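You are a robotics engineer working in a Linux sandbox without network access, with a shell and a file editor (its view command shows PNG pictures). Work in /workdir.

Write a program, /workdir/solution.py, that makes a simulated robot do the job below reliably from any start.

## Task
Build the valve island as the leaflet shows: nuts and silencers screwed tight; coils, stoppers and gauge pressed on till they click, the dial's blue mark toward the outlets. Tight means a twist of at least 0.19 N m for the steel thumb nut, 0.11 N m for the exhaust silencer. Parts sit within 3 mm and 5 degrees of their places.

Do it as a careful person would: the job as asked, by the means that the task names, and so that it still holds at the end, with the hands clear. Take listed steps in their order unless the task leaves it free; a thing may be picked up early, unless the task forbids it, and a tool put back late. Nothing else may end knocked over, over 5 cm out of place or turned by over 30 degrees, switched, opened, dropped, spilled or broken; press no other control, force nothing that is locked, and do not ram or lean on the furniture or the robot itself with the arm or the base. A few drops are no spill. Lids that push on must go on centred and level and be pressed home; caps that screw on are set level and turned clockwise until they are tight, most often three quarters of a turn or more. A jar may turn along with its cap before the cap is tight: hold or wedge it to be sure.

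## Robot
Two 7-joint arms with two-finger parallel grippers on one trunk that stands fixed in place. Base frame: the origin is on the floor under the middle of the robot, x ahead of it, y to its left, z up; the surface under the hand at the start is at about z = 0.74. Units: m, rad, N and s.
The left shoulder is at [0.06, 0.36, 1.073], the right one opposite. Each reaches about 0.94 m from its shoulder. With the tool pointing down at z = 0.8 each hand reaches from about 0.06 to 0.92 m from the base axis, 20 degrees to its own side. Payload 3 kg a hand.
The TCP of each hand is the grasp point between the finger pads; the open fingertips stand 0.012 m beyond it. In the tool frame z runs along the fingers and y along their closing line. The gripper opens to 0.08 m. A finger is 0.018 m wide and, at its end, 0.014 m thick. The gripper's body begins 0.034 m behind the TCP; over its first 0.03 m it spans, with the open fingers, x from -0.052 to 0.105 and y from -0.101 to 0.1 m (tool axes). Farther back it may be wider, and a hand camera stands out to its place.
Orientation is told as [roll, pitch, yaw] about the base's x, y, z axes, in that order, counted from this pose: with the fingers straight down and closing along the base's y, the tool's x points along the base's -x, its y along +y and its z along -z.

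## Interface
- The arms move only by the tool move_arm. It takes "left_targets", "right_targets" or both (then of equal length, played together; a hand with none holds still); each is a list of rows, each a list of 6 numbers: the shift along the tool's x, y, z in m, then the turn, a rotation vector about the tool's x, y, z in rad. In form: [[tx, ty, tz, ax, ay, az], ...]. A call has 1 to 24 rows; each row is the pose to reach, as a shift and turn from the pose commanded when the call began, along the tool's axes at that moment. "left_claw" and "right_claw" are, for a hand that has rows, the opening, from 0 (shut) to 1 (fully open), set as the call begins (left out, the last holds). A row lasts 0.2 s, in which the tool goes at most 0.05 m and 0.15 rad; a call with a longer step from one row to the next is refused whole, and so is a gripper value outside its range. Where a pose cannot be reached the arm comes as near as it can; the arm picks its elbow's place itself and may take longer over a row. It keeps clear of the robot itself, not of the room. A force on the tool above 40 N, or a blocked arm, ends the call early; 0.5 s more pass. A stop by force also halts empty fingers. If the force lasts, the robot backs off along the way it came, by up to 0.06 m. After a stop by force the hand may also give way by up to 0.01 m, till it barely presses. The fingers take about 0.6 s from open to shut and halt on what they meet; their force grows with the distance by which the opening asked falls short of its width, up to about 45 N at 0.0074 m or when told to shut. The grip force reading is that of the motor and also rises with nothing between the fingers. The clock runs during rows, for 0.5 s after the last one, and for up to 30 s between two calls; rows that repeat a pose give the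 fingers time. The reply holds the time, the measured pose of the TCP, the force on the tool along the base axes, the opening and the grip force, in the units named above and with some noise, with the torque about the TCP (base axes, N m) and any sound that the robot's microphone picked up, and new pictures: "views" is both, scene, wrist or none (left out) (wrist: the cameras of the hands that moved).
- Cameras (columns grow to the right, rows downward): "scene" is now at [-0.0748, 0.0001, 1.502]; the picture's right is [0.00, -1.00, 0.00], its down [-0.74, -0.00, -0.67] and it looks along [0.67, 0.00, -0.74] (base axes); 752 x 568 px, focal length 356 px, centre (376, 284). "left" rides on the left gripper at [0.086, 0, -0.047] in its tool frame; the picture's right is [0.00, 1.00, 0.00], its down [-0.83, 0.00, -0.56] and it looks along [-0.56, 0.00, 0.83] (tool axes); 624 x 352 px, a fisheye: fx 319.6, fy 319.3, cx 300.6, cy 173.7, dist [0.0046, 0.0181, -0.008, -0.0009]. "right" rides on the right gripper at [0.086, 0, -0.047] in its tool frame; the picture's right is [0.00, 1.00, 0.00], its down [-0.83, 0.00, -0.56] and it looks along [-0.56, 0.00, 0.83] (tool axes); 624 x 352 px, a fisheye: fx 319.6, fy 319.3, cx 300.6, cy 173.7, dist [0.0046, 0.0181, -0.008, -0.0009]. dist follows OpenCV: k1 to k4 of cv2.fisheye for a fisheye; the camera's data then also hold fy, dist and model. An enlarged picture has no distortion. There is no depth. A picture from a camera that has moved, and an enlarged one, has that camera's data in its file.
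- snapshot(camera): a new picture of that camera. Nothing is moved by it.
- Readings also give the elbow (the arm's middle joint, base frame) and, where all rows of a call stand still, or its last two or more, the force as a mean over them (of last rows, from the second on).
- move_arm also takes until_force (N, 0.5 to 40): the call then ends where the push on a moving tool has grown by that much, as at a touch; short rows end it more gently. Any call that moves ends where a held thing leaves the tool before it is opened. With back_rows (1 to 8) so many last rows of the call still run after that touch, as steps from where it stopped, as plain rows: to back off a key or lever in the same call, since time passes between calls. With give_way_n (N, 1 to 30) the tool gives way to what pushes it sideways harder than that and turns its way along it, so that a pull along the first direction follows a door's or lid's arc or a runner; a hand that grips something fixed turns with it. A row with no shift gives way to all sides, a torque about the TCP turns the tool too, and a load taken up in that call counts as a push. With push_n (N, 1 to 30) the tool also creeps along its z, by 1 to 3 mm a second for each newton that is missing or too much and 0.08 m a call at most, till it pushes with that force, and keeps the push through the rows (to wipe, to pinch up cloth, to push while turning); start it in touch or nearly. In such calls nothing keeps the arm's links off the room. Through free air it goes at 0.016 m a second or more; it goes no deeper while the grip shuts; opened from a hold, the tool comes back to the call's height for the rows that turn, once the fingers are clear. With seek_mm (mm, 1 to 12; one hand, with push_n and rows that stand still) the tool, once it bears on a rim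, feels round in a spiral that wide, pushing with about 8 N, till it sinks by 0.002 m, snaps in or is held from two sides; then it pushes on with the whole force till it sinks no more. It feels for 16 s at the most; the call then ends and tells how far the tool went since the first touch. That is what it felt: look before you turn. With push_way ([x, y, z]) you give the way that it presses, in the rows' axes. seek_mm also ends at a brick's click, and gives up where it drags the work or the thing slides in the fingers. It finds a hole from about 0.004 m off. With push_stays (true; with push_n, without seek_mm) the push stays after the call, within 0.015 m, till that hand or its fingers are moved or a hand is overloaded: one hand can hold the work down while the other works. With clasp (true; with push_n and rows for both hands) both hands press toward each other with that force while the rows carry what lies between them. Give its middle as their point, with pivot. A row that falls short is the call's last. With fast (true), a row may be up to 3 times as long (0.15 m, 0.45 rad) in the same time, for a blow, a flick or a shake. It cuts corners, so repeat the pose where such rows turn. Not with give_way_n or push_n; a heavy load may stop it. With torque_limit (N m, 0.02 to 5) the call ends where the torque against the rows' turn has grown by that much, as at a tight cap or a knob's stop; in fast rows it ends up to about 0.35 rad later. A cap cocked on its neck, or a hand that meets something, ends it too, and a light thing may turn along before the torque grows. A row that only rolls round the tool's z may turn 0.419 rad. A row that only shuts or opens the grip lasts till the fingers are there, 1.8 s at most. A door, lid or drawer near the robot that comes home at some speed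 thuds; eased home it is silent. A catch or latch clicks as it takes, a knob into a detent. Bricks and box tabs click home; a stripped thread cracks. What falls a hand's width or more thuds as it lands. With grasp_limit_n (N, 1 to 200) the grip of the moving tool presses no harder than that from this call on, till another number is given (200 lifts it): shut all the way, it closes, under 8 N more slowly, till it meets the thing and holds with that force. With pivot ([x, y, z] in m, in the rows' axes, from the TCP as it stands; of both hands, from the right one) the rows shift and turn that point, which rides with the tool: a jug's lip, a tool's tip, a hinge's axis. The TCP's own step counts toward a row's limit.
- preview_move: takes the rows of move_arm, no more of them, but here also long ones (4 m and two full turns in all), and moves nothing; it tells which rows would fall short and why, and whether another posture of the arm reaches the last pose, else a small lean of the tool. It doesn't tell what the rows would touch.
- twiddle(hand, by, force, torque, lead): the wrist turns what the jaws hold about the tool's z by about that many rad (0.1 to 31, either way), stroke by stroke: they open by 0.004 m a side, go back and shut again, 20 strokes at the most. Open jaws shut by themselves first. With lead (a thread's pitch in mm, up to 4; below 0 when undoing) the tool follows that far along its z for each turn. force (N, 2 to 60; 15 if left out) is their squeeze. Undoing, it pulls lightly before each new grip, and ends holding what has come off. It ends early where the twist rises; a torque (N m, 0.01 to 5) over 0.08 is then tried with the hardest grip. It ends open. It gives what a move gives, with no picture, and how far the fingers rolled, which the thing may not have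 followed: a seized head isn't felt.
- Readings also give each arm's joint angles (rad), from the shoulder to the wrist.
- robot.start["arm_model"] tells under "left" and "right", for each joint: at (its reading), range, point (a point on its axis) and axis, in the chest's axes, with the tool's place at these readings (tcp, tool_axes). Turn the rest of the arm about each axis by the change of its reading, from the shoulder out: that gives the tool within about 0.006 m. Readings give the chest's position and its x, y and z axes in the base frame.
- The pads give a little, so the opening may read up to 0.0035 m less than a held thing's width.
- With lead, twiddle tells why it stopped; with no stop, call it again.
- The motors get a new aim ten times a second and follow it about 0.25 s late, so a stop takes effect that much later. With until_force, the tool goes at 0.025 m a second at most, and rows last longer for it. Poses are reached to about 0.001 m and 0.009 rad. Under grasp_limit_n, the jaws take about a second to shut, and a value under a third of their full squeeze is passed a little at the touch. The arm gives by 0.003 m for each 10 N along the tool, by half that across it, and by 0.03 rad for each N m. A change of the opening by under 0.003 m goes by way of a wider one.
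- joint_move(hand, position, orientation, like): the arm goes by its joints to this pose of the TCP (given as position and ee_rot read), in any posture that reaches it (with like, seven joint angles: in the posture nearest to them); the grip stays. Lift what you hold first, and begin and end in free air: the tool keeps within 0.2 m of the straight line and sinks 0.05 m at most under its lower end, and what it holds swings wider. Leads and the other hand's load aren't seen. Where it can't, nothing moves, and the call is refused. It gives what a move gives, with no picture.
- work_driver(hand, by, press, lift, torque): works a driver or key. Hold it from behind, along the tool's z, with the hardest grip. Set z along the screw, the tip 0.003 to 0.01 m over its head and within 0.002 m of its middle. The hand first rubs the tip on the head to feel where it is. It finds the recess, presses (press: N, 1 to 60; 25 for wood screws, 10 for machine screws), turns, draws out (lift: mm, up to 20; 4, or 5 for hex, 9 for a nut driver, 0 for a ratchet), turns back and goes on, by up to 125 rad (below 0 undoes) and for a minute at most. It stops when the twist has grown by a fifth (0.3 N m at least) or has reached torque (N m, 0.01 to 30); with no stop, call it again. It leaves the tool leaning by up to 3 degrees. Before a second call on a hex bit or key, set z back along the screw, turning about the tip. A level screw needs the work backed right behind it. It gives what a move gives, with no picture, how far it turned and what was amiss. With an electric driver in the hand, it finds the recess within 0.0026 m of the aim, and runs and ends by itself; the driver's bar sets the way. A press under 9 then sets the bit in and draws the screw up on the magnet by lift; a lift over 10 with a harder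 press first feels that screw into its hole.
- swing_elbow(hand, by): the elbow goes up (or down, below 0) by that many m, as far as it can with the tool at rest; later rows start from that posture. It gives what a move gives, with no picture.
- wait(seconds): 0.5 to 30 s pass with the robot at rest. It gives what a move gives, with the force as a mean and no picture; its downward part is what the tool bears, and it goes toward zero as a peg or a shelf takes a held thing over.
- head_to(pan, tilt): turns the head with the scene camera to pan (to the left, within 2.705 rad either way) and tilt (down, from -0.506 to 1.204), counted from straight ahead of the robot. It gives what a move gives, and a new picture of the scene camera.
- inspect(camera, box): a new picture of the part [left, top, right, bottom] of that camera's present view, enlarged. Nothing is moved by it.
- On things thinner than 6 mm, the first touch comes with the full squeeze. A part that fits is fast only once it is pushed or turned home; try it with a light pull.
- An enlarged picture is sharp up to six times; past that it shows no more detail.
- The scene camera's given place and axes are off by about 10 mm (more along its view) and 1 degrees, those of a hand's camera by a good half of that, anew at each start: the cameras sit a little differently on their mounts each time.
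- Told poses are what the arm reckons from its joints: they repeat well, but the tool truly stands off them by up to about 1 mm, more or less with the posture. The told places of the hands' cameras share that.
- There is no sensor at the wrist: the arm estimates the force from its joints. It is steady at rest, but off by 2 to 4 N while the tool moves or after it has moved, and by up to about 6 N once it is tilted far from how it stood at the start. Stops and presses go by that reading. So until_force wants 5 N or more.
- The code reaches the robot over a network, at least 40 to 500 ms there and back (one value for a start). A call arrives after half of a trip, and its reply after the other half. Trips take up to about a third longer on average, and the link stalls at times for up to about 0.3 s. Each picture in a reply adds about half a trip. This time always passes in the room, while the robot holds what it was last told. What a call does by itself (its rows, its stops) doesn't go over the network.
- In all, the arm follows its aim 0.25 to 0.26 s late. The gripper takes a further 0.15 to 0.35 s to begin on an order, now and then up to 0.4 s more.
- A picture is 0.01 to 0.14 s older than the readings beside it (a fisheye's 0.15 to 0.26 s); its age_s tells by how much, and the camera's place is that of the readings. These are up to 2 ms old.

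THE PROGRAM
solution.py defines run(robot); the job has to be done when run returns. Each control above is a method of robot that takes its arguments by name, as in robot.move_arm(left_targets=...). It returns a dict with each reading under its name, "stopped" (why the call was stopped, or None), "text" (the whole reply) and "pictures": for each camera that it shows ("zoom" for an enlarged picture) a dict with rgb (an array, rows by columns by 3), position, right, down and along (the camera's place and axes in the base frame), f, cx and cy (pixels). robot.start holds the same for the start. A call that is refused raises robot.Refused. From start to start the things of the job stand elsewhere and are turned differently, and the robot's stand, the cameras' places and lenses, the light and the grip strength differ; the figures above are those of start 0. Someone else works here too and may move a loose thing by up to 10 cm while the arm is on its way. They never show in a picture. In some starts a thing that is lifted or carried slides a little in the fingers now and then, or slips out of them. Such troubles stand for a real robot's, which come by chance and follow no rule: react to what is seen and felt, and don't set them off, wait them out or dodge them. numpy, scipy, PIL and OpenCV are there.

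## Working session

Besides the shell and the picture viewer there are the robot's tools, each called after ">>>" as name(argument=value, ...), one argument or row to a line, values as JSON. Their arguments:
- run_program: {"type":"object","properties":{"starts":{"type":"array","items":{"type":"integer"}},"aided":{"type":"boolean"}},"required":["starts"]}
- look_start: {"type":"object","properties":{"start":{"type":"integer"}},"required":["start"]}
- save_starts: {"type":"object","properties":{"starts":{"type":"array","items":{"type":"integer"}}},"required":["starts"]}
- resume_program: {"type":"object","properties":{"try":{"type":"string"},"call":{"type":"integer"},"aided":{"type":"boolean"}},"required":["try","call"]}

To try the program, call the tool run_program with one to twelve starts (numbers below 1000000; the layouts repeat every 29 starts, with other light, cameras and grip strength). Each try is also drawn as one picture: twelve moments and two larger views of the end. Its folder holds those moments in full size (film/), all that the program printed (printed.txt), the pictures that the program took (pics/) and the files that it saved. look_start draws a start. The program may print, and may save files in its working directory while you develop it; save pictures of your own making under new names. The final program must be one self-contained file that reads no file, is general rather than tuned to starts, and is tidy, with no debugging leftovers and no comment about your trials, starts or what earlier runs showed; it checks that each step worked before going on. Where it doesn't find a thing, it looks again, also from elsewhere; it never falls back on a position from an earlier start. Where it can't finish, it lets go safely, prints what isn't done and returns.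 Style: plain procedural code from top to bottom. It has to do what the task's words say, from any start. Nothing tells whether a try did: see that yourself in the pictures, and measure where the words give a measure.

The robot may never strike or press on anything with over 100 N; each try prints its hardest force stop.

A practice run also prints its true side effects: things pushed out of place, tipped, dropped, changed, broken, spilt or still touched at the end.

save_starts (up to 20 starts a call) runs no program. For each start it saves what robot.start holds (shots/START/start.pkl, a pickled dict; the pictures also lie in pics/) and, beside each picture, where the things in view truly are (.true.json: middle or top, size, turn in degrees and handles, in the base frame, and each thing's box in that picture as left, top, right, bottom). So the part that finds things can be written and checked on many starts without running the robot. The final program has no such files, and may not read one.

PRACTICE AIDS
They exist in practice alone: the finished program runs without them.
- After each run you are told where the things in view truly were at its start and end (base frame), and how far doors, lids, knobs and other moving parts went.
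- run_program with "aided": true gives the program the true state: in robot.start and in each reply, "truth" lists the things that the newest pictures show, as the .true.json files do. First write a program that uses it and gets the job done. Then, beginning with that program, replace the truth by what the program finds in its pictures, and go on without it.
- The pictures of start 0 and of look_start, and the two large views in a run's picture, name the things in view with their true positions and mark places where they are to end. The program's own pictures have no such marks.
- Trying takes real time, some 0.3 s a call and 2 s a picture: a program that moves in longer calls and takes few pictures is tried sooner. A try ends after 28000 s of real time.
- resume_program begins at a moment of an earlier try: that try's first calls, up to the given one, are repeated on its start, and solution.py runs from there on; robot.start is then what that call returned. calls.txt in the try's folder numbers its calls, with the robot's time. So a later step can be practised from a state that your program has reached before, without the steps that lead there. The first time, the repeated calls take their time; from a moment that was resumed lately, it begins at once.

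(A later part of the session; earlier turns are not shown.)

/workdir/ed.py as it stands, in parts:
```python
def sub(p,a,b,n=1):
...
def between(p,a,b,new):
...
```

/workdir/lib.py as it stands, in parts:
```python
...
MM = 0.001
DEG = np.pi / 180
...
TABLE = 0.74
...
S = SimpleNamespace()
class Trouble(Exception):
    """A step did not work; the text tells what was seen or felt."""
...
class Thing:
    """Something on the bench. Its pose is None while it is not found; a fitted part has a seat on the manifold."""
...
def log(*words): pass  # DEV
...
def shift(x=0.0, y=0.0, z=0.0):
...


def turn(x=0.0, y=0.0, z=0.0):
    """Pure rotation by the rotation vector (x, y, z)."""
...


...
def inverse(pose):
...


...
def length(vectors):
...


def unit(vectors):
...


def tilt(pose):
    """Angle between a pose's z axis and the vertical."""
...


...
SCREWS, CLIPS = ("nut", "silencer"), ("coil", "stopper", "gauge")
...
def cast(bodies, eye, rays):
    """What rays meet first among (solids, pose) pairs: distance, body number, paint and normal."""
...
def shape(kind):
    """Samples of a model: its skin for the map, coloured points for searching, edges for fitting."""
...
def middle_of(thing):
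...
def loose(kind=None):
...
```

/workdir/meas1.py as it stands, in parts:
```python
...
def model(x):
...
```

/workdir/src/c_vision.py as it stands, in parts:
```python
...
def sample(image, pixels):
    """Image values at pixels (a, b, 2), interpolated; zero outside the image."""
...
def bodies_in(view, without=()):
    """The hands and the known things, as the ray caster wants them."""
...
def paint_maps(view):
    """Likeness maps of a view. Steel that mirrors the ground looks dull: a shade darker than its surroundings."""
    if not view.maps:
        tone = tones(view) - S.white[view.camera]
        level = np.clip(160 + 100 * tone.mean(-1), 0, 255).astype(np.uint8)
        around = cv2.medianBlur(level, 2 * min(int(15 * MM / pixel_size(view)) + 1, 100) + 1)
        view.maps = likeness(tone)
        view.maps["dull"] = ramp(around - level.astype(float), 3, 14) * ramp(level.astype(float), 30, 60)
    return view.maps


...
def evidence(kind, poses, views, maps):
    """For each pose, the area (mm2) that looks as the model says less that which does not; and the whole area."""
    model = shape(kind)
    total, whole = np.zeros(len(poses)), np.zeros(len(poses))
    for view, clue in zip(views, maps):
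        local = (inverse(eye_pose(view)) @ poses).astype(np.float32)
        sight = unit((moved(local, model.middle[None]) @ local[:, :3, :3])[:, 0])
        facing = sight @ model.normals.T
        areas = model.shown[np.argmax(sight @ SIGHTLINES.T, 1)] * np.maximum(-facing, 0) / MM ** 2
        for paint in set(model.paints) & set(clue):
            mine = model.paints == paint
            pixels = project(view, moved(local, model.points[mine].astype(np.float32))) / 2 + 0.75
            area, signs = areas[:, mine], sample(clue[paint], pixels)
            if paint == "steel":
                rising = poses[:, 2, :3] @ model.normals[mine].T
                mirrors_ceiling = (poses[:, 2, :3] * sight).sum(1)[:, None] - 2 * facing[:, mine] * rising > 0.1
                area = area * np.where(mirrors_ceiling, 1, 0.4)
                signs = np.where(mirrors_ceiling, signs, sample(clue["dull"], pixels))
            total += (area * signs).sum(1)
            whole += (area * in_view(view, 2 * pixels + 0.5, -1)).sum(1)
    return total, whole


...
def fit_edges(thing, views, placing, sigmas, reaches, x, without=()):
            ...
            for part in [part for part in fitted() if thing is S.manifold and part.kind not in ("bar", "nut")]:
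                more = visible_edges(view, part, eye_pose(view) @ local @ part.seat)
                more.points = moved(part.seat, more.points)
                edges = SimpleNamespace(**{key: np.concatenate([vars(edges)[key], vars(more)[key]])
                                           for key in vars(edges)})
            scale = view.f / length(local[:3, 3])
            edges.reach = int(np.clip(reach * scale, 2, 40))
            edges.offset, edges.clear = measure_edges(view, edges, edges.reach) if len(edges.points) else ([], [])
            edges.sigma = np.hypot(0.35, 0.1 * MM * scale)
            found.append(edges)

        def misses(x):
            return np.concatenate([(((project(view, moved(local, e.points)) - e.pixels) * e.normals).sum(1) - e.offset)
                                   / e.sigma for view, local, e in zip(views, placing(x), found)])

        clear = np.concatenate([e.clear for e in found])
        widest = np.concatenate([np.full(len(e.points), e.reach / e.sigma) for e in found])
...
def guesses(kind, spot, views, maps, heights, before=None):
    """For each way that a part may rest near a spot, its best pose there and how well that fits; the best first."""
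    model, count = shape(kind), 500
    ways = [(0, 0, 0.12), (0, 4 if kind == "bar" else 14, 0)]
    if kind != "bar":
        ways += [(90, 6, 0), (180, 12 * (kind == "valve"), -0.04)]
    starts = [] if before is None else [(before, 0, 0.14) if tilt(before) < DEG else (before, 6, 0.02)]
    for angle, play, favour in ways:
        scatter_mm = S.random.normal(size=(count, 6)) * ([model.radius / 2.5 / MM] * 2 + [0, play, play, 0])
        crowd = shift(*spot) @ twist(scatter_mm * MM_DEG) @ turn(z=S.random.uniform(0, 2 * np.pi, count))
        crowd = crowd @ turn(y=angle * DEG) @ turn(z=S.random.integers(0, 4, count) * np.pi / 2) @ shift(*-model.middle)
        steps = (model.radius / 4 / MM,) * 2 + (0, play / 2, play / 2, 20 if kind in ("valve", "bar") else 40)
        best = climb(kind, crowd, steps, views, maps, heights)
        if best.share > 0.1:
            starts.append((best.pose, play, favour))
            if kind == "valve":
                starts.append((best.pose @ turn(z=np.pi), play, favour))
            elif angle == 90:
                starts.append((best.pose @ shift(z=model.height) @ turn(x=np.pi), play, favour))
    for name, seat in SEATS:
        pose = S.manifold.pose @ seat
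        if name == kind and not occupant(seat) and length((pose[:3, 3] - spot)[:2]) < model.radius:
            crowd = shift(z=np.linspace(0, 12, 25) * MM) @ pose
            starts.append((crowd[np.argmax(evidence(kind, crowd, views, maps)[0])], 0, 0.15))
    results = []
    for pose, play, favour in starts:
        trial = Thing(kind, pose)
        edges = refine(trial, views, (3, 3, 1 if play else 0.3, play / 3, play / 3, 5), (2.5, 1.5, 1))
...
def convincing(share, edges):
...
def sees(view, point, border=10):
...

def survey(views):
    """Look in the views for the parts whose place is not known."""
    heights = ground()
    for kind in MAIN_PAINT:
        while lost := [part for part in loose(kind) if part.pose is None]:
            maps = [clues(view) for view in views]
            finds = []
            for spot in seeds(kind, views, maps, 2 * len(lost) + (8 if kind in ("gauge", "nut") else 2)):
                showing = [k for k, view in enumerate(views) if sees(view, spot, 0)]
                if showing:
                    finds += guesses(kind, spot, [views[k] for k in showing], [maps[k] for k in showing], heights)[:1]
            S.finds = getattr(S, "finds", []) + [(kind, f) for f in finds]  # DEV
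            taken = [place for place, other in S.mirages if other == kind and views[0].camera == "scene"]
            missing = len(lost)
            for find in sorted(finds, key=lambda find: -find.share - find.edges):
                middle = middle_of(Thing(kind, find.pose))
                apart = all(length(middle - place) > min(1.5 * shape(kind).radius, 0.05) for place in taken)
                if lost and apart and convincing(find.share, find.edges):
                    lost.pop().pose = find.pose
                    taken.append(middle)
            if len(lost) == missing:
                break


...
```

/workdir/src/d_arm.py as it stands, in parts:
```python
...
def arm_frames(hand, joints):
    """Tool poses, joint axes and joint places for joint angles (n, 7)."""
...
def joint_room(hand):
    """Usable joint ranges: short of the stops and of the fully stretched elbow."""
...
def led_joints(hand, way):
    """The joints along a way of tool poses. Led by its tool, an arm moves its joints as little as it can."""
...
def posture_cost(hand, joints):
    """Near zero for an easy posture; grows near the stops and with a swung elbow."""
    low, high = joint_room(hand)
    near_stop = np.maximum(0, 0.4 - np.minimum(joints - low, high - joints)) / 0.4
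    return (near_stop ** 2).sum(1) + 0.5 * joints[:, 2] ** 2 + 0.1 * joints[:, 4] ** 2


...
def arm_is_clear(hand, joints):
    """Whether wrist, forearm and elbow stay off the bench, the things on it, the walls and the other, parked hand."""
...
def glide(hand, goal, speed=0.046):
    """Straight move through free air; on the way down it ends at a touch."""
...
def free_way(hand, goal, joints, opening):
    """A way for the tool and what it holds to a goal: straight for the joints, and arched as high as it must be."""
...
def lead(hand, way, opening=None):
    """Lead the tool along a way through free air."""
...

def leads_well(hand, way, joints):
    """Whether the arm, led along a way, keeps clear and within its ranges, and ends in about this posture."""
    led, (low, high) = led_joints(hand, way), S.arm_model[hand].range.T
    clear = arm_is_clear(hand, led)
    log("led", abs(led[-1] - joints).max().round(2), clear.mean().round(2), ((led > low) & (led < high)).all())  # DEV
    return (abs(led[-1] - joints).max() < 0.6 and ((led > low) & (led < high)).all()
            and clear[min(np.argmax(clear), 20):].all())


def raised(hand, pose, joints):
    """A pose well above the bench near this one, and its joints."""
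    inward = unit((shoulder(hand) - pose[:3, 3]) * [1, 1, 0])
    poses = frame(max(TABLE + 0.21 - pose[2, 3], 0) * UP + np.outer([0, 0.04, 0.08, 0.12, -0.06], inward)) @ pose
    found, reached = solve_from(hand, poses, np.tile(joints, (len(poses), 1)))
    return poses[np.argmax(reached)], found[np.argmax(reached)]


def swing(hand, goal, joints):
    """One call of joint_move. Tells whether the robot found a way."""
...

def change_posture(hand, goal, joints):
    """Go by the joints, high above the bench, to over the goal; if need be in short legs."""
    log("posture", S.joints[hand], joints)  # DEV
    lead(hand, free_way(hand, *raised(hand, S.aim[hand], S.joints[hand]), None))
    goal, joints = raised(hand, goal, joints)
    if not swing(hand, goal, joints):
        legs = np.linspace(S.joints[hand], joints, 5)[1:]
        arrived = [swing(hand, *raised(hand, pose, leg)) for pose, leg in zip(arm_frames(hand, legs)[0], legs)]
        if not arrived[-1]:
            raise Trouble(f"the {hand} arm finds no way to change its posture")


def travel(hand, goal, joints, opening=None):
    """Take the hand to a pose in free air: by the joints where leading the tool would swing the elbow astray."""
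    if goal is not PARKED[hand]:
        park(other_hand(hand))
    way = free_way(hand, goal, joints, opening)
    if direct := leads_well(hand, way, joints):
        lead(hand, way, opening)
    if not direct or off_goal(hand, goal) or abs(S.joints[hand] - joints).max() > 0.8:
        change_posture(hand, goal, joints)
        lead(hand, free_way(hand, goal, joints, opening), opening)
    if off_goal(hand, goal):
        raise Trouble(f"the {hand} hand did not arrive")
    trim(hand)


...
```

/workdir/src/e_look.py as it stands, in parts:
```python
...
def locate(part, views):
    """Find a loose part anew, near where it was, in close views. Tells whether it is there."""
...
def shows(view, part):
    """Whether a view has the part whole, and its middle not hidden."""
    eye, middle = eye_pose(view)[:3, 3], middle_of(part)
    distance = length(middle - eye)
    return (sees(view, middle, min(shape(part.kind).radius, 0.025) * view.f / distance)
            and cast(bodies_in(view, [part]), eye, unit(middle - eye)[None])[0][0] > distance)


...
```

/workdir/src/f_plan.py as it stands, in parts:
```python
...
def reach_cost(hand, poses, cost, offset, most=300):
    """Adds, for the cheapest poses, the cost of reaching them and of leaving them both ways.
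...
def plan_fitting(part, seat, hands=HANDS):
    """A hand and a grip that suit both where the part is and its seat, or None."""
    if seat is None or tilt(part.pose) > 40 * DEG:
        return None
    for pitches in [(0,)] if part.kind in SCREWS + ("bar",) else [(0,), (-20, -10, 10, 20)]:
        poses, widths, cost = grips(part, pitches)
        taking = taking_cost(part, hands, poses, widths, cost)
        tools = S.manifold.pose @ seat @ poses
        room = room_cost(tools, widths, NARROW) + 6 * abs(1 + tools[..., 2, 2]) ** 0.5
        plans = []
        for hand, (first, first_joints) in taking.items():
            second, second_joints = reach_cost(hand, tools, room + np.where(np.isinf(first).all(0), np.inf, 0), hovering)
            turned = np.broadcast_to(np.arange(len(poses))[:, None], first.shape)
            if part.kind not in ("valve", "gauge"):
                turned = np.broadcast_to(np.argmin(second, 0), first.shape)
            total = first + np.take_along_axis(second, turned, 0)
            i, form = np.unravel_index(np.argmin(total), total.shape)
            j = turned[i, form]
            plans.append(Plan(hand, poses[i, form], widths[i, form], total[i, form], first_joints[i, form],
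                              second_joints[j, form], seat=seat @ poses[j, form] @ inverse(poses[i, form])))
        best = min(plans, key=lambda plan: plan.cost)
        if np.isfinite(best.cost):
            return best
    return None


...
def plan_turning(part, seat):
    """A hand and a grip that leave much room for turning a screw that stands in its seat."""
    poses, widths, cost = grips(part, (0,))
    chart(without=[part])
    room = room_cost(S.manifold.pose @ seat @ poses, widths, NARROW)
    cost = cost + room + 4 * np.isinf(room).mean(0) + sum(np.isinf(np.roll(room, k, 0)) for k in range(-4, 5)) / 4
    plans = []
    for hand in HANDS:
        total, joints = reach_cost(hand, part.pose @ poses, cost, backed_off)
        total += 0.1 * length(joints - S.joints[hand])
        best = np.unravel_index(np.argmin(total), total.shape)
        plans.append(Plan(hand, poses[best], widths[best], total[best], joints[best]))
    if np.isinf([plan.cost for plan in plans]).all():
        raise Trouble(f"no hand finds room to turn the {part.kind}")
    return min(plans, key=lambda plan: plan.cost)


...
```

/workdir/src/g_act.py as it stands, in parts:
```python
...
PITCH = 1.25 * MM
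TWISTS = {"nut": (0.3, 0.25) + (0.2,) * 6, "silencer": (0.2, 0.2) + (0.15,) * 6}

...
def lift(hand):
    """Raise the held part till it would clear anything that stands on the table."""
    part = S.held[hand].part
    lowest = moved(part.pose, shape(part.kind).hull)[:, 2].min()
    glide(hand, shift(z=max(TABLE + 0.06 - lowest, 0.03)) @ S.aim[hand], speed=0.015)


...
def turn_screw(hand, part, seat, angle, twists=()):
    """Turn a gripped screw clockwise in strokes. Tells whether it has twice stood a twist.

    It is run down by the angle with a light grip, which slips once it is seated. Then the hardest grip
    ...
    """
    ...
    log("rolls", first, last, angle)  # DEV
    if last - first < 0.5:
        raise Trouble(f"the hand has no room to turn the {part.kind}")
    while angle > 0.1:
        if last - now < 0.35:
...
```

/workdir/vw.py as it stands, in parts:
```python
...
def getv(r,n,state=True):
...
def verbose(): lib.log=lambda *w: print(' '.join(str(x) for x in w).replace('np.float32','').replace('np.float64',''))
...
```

View /workdir/v/m.png

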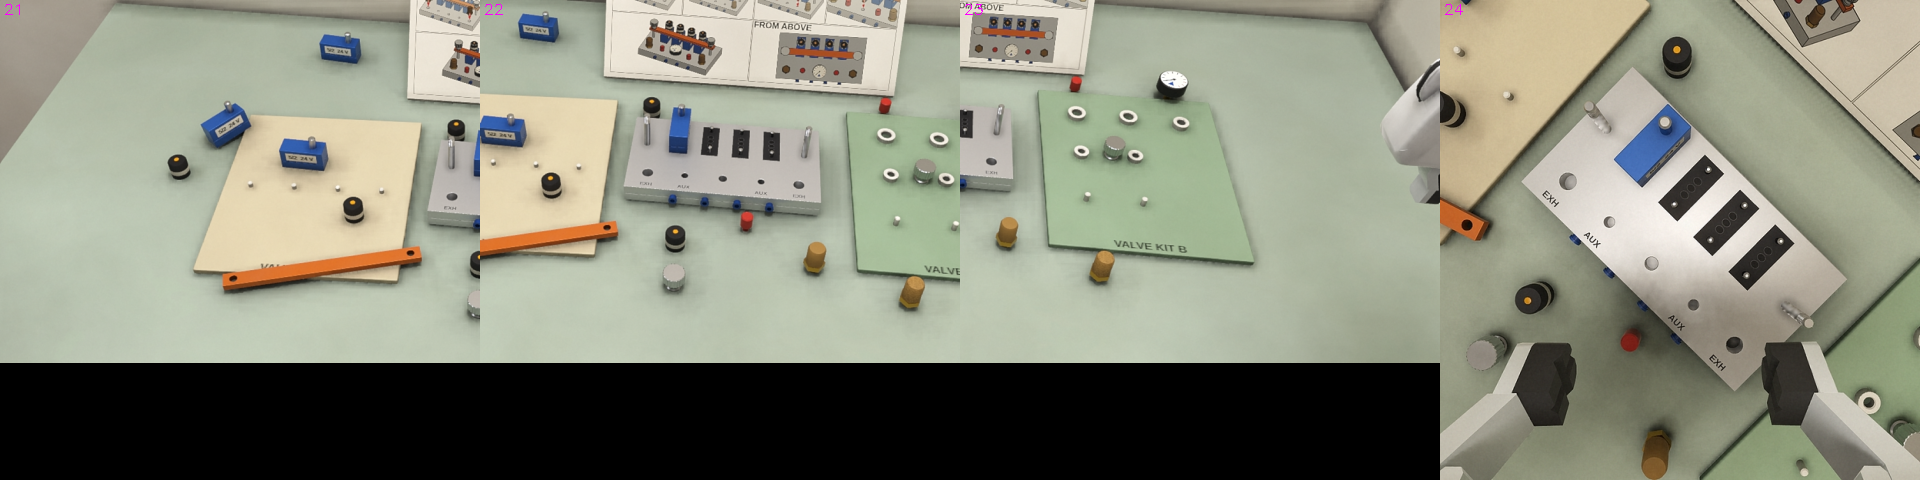

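```bash
cd /workdir; cat > /tmp/e3.py <<'E'
from ed import *
p='src/c_vision.py'
sub(p,'''        ways += [(90, 6, 0), (180''','''        ways += [(77 if kind == "nut" else 90, 6, 0), (180''')
sub(p,'''            elif angle == 90:
                starts.append((best.pose @ shift(z=model.height) @ turn(x=np.pi), play, favour))
''','''            elif 0 < angle < 180:
                pivot = shift(*middle_of(Thing(kind, best.pose)))
                starts.append((pivot @ turn(z=np.pi) @ inverse(pivot) @ best.pose, play, favour))
''')
sub(p,'''edges.sigma = np.hypot(0.35, 0.1 * MM * scale)''','''edges.sigma = np.hypot(0.35, (0.2 if thing.kind == "nut" else 0.1) * MM * scale)''')
sub(p,'''signs = np.where(mirrors_ceiling, signs, sample(clue["dull"], pixels))''','''signs = np.where(mirrors_ceiling, signs, np.maximum(signs, sample(clue["dull"], pixels)))''')
sub(p,'''    return view.maps
''','''        view.maps["hole"] = 1 - np.maximum(view.maps["brown"], view.maps["red"])
    return view.maps
''')
sub(p,'''def survey(views):''','''def frames(view, part):
    """Whether a part lies well within the borders of a view."""
    middle = middle_of(part)
    return sees(view, middle, min(shape(part.kind).radius, 0.025) * view.f / length(middle - view.told[:3, 3]))


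def survey(views):''')
sub(p,'''                middle = middle_of(Thing(kind, find.pose))
                apart = all(length(middle - place) > min(1.5 * shape(kind).radius, 0.05) for place in taken)
                if lost and apart and convincing(find.share, find.edges):
''','''                middle = middle_of(Thing(kind, find.pose))
                apart = all(length(middle - place) > min(1.5 * shape(kind).radius, 0.05) for place in taken)
                whole = any(frames(view, Thing(kind, find.pose)) for view in views)
                if lost and apart and whole and convincing(find.share, find.edges):
''')
p='src/e_look.py'
sub(p,'''    distance = length(middle - eye)
    return (sees(view, middle, min(shape(part.kind).radius, 0.025) * view.f / distance)
            and cast(bodies_in(view, [part]), eye, unit(middle - eye)[None])[0][0] > distance)
''','''    depth = cast(bodies_in(view, [part]), eye, unit(middle - eye)[None])[0][0]
    return frames(view, part) and depth > length(middle - eye)
''')
p='src/d_arm.py'
sub(p,'''    """Near zero for an easy posture; grows near the stops and with a swung elbow."""''','''    """Near zero for an easy posture; grows near the stops, with a swung elbow and with a twisted forearm."""''')
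sub(p,'''    return (near_stop ** 2).sum(1) + 0.5 * joints[:, 2] ** 2 + 0.1 * joints[:, 4] ** 2
''','''    twisted = 0.1 * joints[:, 4] ** 2 + 4 * np.maximum(abs(joints[:, 4]) - 1.6, 0)
    return (near_stop ** 2).sum(1) + 0.5 * joints[:, 2] ** 2 + twisted


def wrist_cost(hand, joints):
    """Grows where the last joint has little room left for turning a screw."""
    low, high = joint_room(hand)
    return 3 * np.maximum(1.2 - np.minimum(joints[..., 6] - low[6], high[6] - joints[..., 6]), 0)
''')
between(p,'def leads_well','def raised','''def keeps_clear(hand, led):
    """Whether an arm that goes through these joints is clear, at the latest soon after it has set out."""
    clear = arm_is_clear(hand, led)
    return clear[min(np.argmax(clear), 20):].all()


def leads_well(hand, way, joints):
    """Whether the arm, led along a way, keeps clear and within its ranges, and ends in about this posture."""
    led, (low, high) = led_joints(hand, way), S.arm_model[hand].range.T
    log("led", abs(led[-1] - joints).max().round(2), keeps_clear(hand, led), ((led > low) & (led < high)).all())  # DEV
    return abs(led[-1] - joints).max() < 0.6 and ((led > low) & (led < high)).all() and keeps_clear(hand, led)


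''')
between(p,'def change_posture','def travel','''def change_posture(hand, goal, joints):
    """Go by the joints, high above the bench, to over the goal. Where that is refused, lead the tool part way."""
    log("posture", S.joints[hand], joints)  # DEV
    lead(hand, free_way(hand, *raised(hand, S.aim[hand], S.joints[hand]), None))
    goal, joints = raised(hand, goal, joints)
    for share in (0.25, 0.35, 0.5, 1):
        if swing(hand, goal, joints):
            return
        leg = S.joints[hand] + share * (joints - S.joints[hand])
        way = free_way(hand, *raised(hand, arm_frames(hand, leg[None])[0][0], leg), None)
        if not keeps_clear(hand, led_joints(hand, way)):
            raise Trouble(f"the {hand} arm finds no way to change its posture")
        lead(hand, way)


''')
p='src/f_plan.py'
sub(p,'''            second, second_joints = reach_cost(hand, tools, room + np.where(np.isinf(first).all(0), np.inf, 0), hovering)
''','''            second, second_joints = reach_cost(hand, tools, np.where(np.isinf(first).all(0), np.inf, room), hovering)
            second += wrist_cost(hand, second_joints) * (part.kind in SCREWS) / 3
''')
sub(p,'''        total += 0.1 * length(joints - S.joints[hand])
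''','''        total += 0.1 * length(joints - S.joints[hand]) + wrist_cost(hand, joints)
''')
p='src/g_act.py'
sub(p,'"nut": (0.3, 0.25) + (0.2,) * 6','"nut": (0.45, 0.3, 0.25) + (0.2,) * 7')
sub(p,'''    if last - first < 0.5:
        raise Trouble(f"the hand has no room to turn the {part.kind}")
''','''    if last - first < 0.5:
        return False
''')
sub(p,'''    glide(hand, shift(z=max(TABLE + 0.06 - lowest, 0.03)) @ S.aim[hand], speed=0.015)
''','''    if lowest < TABLE + 0.1:
        glide(hand, shift(z=max(TABLE + 0.06 - lowest, 0.03)) @ S.aim[hand], speed=0.015)
''')
E
PYTHONPATH=. python3 /tmp/e3.py; python3 build.py hooks; cat > t37.py <<'E'
from vw import *
import sys,re
verbose()
def rel(run,pairs,kind):
    for ns in pairs:
        vs=[getv(run,n) for n in ns]
        part=min([p for p in loose(kind) if p.pose is not None],key=lambda p:length(middle_of(p)-vs[-1].target))
        print(run,ns,locate(part,vs), None if part.pose is None else (middle_of(part).round(4)*1000,round(tilt(part.pose)/DEG)))
if __name__=='__main__':
    rel('016_start16',[(49,),(49,50),(53,),(63,),(63,64),(74,75),(85,),(95,),(116,117)],'nut')
    rel('015_start19',[(41,),(41,42)],'nut')
    rel('016_start7',[(64,),(64,65),(70,),(74,75)],'silencer')
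    rel('015_start0',[(87,88),(101,102)],'gauge')
E
python3 t37.py
```

```text
locate nut [ 0.86 -0.26  0.75] 180:0.99/0.60/1.56 0:0.92/0.47/1.51 17:0.96/0.49/1.46 180:0.90/0.32/1.25
016_start16 (49,) True (array([ 869.2, -257.7,  752.5]), 180)
locate nut [ 0.87 -0.26  0.75] 180:0.84/0.58/1.54 0:0.54/0.27/1.03 0:0.53/0.25/1.02 75:0.57/0.28/0.93
016_start16 (49, 50) True (array([ 869.4, -258.9,  752.3]), 180)
locate nut [ 0.66 -0.31  0.76] 67:0.86/0.45/1.45 0:0.60/0.38/1.35 35:0.70/0.36/1.29 180:0.64/0.41/1.24
016_start16 (53,) True (array([ 659.9, -318.9,  761.2]), 66)
locate nut [ 0.66 -0.31  0.76] 78:0.88/0.69/1.70 70:0.91/0.50/1.50 28:0.55/0.44/1.13 0:0.42/0.47/1.12
016_start16 (63,) True (array([ 662.3, -315.3,  759.9]), 78)
locate nut [ 0.66 -0.32  0.76] 77:0.69/0.61/1.60 78:0.51/0.22/1.22 77:0.31/0.19/0.74 180:0.30/0.22/0.73
016_start16 (63, 64) False None
locate nut [ 0.66 -0.32  0.76] 78:0.63/0.62/1.64 77:0.63/0.48/1.44 13:0.23/0.22/0.62 180:0.16/0.27/0.57
016_start16 (74, 75) False None
locate nut [ 0.66 -0.31  0.76] 92:0.82/0.45/1.45 0:0.56/0.41/1.29 180:0.68/0.37/1.26 34:0.65/0.31/1.20
016_start16 (85,) True (array([ 663.2, -316.5,  760.6]), 91)
locate nut [ 0.66 -0.31  0.76] 71:0.85/0.53/1.53 0:0.40/0.46/1.11 44:0.59/0.19/0.99 180:0.37/0.43/0.90
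016_start16 (95,) True (array([ 660.1, -315.7,  760.8]), 72)
locate nut [ 0.66 -0.32  0.76] 72:0.62/0.51/1.51 87:0.56/0.42/1.12 42:0.39/0.19/0.82 180:0.37/0.25/0.75
016_start16 (116, 117) True (array([ 660.7, -316.7,  758.8]), 73)
locate nut [ 0.53 -0.23  0.75] 0:1.00/1.00/2.09 0:1.00/1.00/2.07 14:0.98/0.61/1.61 180:1.00/0.58/1.51
015_start19 (41,) True (array([ 526.1, -231.9,  752.4]), 0)
locate nut [ 0.53 -0.23  0.75] 65:0.26/0.15/1.15 180:0.14/0.21/0.97 18:0.08/0.19/0.63 0:-0.02/0.27/0.31
015_start19 (41, 42) False None
locate silencer [ 0.37 -0.12  0.78] 0:0.56/0.69/1.52 0:0.54/0.52/1.36 90:0.44/0.22/1.22 33:0.46/0.28/1.18
016_start7 (64,) True (array([ 370.4, -117.9,  785.5]), 0)
locate silencer [ 0.37 -0.12  0.78] 0:0.67/0.74/1.74 0:0.59/0.59/1.48 103:0.57/0.25/1.25 35:0.51/0.33/1.14
016_start7 (64, 65) True (array([ 370.5, -117.8,  780.4]), 0)
locate silencer [ 0.37 -0.12  0.78] 0:0.55/0.66/1.53 0:0.55/0.61/1.51 0:0.55/0.57/1.45 20:0.53/0.28/1.23
016_start7 (70,) True (array([ 370.2, -117.3,  785.5]), 0)
locate silencer [ 0.47 -0.26  0.75] 92:0.74/0.57/1.57 92:0.72/0.55/1.53 68:0.43/0.21/0.74 180:0.10/0.15/0.23
016_start7 (74, 75) True (array([ 464.8, -261.2,  750.3]), 91)
locate gauge [ 0.84 -0.19  0.76] 90:0.61/0.84/1.86 90:0.58/0.83/1.73 71:0.40/0.17/0.87 92:-0.52/0.11/-0.71
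015_start0 (87, 88) True (array([ 841.3, -192. ,  759.1]), 90)
locate gauge [ 0.48 -0.01  0.76] 91:0.27/0.85/1.85 91:0.22/0.84/1.68 53:0.11/0.12/0.59 93:-0.83/0.21/-2.85
015_start0 (101, 102) True (array([479.6,  -8.1, 760.6]), 91)
```

```bash
cd /workdir; ls; wc -l src/*; ls runs | tail -20
```

```text
base0.py
build.py
cal004.npy
cal1.pkl
col.pkl
dat.py
dev
ed.py
fake.py
lay.py
lg.py
lib.py
meas1.py
meas2.py
meas3.py
mont.py
par.sh
pics
runs
shots
solution.py
src
start0
t1.py
t10.py
t11.py
t12.py
t13.py
t14.py
t15.py
t16.py
t17.py
t18.py
t19.py
t2.py
t20.py
t21.py
t22.py
t23.py
t24.py
t25.py
t26.py
t27.py
t28.py
t29.py
t3.py
t30.py
t31.py
t32.py
t33.py
t34.py
t35.py
t36.py
t37.py
t4.py
t5.py
t6.py
t7.py
t8.py
t9.py
v
vw.py
   125 src/a_base.py
   226 src/b_models.py
   518 src/c_vision.py
   392 src/d_arm.py
   193 src/e_look.py
   276 src/f_plan.py
   269 src/g_act.py
   180 src/h_job.py
  2179 total
013_start17
013_start18
013_start19
014_start0
014_start10
014_start19
014_start5
014_start8
015_start0
015_start12
015_start16
015_start19
015_start2
015_start6
016_start0
016_start1
016_start10
016_start16
016_start7
016_start8
```

```bash
cd /workdir; cat src/e_look.py
```

```text
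# ---------------------------------------------------------------- looking about

def nearest_hand(point):
    return min(HANDS, key=lambda hand: length((point - shoulder(hand))[:2]))


def viewpoints(hand, target, distances, leans, nods=(0,)):
    """Reachable, clear tool poses whose camera sees the target, with their joints and costs."""
    yaw, lean, distance, nod = grid(circle(24), leans, distances, nods)
    poses = turn(z=yaw) @ turn(y=lean) @ DOWN
    eye = poses @ S.lens[hand].pose @ twist(S.mount[hand]) @ turn(x=nod)
    poses[:, :3, 3] = target - eye[:, :3, 3] - distance[:, None] * eye[:, :3, 2]
    chart()
    poses = poses[clearance(shift(z=-0.02) @ poses, hand_points(0.08, 0)) >= MARGINS[-1]]
    joints, cost = postures(hand, poses)
    good = cost < 2
    if not good.any():
        raise Trouble(f"the {hand} hand finds no place to look from")
    return poses[good], joints[good], cost[good]


def look_down_on(hand, target, distance, radius, next_joints=None):
    """A picture of the target by a hand's camera, from as steep above as is handy."""
    poses, joints, cost = viewpoints(hand, target, (distance, 1.3 * distance), (0, 0.3, 0.6, 0.85))
    eyes = poses @ S.lens[hand].pose
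    detour = length(joints - (S.joints[hand] if next_joints is None else next_joints))
    best = np.argmin(cost + 6 * eyes[:, 2, 2] + 6 * length(eyes[:, :3, 3] - target) + 0.3 * detour)
    travel(hand, poses[best], joints[best], opening=0.06)
    return photograph(hand, target, radius)


def look_aslant(hand, target):
    """A close picture of the target from another side than the one that the hand's camera is on."""
    poses, joints, cost = viewpoints(hand, target, (0.17, 0.22), (-0.3, 0, 0.3))
    novelty = length(poses[:, :3, 0] - S.tool[hand][:3, 0])
    distance = length((poses @ S.lens[hand].pose)[:, :3, 3] - target)
    best = np.argmin(cost - np.minimum(novelty, 1.3) + 10 * distance + 0.5 * S.random.random(len(cost)))
    travel(hand, poses[best], joints[best], opening=0.06)
    return photograph(hand, target, 0.09)


def calibration_views(hand):
    """Pictures of the manifold from places that differ as much as the arm allows."""
    target = moved(S.manifold.pose, np.array([[0, -20 * MM, 0]]))[0]
    poses, joints, cost = viewpoints(hand, target, (0.22, 0.28, 0.38), (-0.2, 0, 0.3, 0.6), (-0.15, 0.15))
    distance = length((poses @ S.lens[hand].pose)[:, :3, 3] - target)
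    traits = np.c_[0.7 * poses[:, :3, 0], poses[:, :3, 2], 7 * distance]
    chosen = [int(np.argmin(cost + 4 * distance + length(poses[:, :3, 2] + UP) + poses[:, 0, 0]))]
    while len(chosen) < 5:
        novelty = length(traits[:, None] - traits[chosen]).min(1)
        chosen.append(int(np.argmax(novelty - 0.3 * cost - distance)))
    views = []
    for k in sorted(chosen, key=lambda k: -joints[k, 6]):
        travel(hand, poses[k], joints[k])
        views.append(photograph(hand, target, 0.135))
    return views


def wide_view():
    """The whole bench as the head camera sees it, with the hands out of the way."""
    for hand in HANDS:
        park(hand)
    return photograph("scene", [0.68, 0.03, TABLE], 0.66)


def head_views():
    """The bench in three enlarged pictures of the head camera."""
    for hand in HANDS:
        park(hand)
    x, y = bench_middle()
    return [photograph("scene", [x, y + aside, TABLE], 0.31) for aside in (0.38, 0.01, -0.36)]


def follow_manifold():
    for part in fitted():
        part.pose = S.manifold.pose @ part.seat


def survey_bench():
    """Find the furniture of the bench and the manifold, and learn how the three cameras sit."""
    wide = wide_view()
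    S.leaflet.pose = S.manifold.pose = S.mats[0].pose = S.mats[1].pose = None
    balance([wide])
    if not (find_bench(wide) and find_manifold([wide])):
        raise Trouble("the head camera does not show the mats, the leaflet and the manifold")
    for hand in sorted(HANDS, key=lambda hand: hand == nearest_hand(S.manifold.pose[:3, 3])):
        if calibrate(calibration_views(hand)) < 0.6:
            raise Trouble(f"the {hand} camera's pictures of the manifold do not agree")
    views = [wide_view()] + head_views()
    if calibrate(views[::2]) < 0.5:
        raise Trouble("the head camera does not show the manifold where the hands saw it")
    S.leaflet.pose = S.mats[0].pose = S.mats[1].pose = None
    find_bench(views[0])
    balance(views)
    for thing in S.mats + [S.leaflet]:
        refine(thing, views, 5 * LEVEL, (6, 4, 2))
    survey(views[1:])
    sweep(tuple(MAIN_PAINT))


def survey_again():
    """Forget where the loose things were, and find them anew."""
    views = head_views()
    for part in loose():
        part.pose = None
    if not place_manifold(views[1], 6):
        if not find_manifold(views):
            raise Trouble("the head camera does not show the manifold")
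        place_manifold(views[1], 6)
    for mat in S.mats:
        maps = [clues(view, [mat]) for view in views]
        crowd = mat.pose @ twist(S.random.normal(size=(300, 6)) * 40 * LEVEL * MM_DEG * [1, 1, 1, 1, 1, 0.3])
        find = climb(mat.kind, crowd, 8 * LEVEL, views, maps)
        if find.share > share_of(mat, views, maps) + 0.1:
            mat.pose = find.pose
            refine(mat, views, 5 * LEVEL, (6, 4, 2))
    if S.doubted:
        target = middle_of(S.manifold)
        close = look_down_on(nearest_hand(target), target, 0.26, 0.14)
        place_manifold(close)
        survey([close])
        S.doubted = None
    survey(views)


def sweep(kinds, most_missing=0):
    """Search the bench with the hands' cameras for as long as too many parts of these kinds are missing."""
    for x, y in zip(*grid([0.12, -0.14], [0.42, 0.14, -0.14, -0.42])):
        if sum(part.pose is None and part.kind in kinds for part in loose()) > most_missing:
            target = np.r_[bench_middle() + [x, y], TABLE]
            survey([look_down_on(nearest_hand(target), target, 0.36, 0.2)])


def place_manifold(view, doubt=3):
    """Fit the manifold, which is known to about the doubt (mm), to a view. Tells whether it is there."""
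    before, close = S.manifold.pose, view.camera in HANDS
    best, most = before, 0.4
    for step in np.r_[0, 1.5 * doubt * MM * np.exp(1j * circle(6))]:
        S.manifold.pose = before @ shift(step.real, step.imag)
        for reaches in ((doubt + 1, 2), (1.2, 1)):
            follow_manifold()
            found = refine(S.manifold, [view], (doubt, doubt, 1 * close, 0.1 * close, 0.1 * close, doubt / 3), reaches)
        if found > most + 0.03 * bool(step):
            best, most = S.manifold.pose, found
        if most > 0.6:
            break
    log("manifold", view.camera, round(most, 2), untwist(inverse(before) @ best) / MM_DEG)  # DEV
    S.manifold.pose = frame(best[:3, 3]) @ turn(z=heading(best))
    follow_manifold()
    return best is not before


def locate(part, views):
    """Find a loose part anew, near where it was, in close views. Tells whether it is there."""
    before, spot, part.pose = part.pose, middle_of(part), None
    maps = [clues(view) for view in views]
    finds = guesses(part.kind, spot, views, maps, ground(), before)
    log("locate", part.kind, spot, " ".join(f"{tilt(f.pose) / DEG:.0f}:{f.share:.2f}/{f.edges:.2f}/{f.worth:.2f}" for f in finds[:4]))  # DEV
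    if not finds:
        return False
    part.pose, play = finds[0].pose, finds[0].play / 3
    refine(part, views, (2, 2, 1 if len(views) > 1 else 0.2, play, play, 4), (1.5, 1, 0.8))
    edges = refine(Thing(part.kind, part.pose), views[-1:], np.zeros(6), (1,), without=[part])
    if edges < 0.7 and not convincing(share_of(part, views[-1:], maps[-1:]), edges):
        part.pose = None
        return False
    change = inverse(part.pose) @ before
    spin = np.arctan2(change[1, 0] - change[0, 1], change[0, 0] + change[1, 1])
    if part.kind != "valve":
        part.pose = part.pose @ turn(z=np.pi * round(spin / np.pi) if part.kind == "bar" else spin)
    if part.kind == "gauge":
        part.pose = part.pose @ turn(z=mark_angle(part, views) or 0)
    return True


def shows(view, part):
    """Whether a view has the part whole, and its middle not hidden."""
    eye, middle = eye_pose(view)[:3, 3], middle_of(part)
    depth = cast(bodies_in(view, [part]), eye, unit(middle - eye)[None])[0][0]
    return frames(view, part) and depth > length(middle - eye)


def review(view, skipped):
    """Check the other loose parts that a close view shows, and look there for those that are missing."""
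    maps = [clues(view, loose())]
    for part in loose():
        if part is not skipped and part.pose is not None and shows(view, part):
            trial = Thing(part.kind, part.pose)
            edges = refine(trial, [view], 3 * LEVEL, (3, 1.5), without=[part])
            share = share_of(trial, [view], maps)
            if edges > 0.55 and convincing(share, edges) or not locate(part, [view]) and share > 0:
                part.pose = trial.pose
    survey([view])
```

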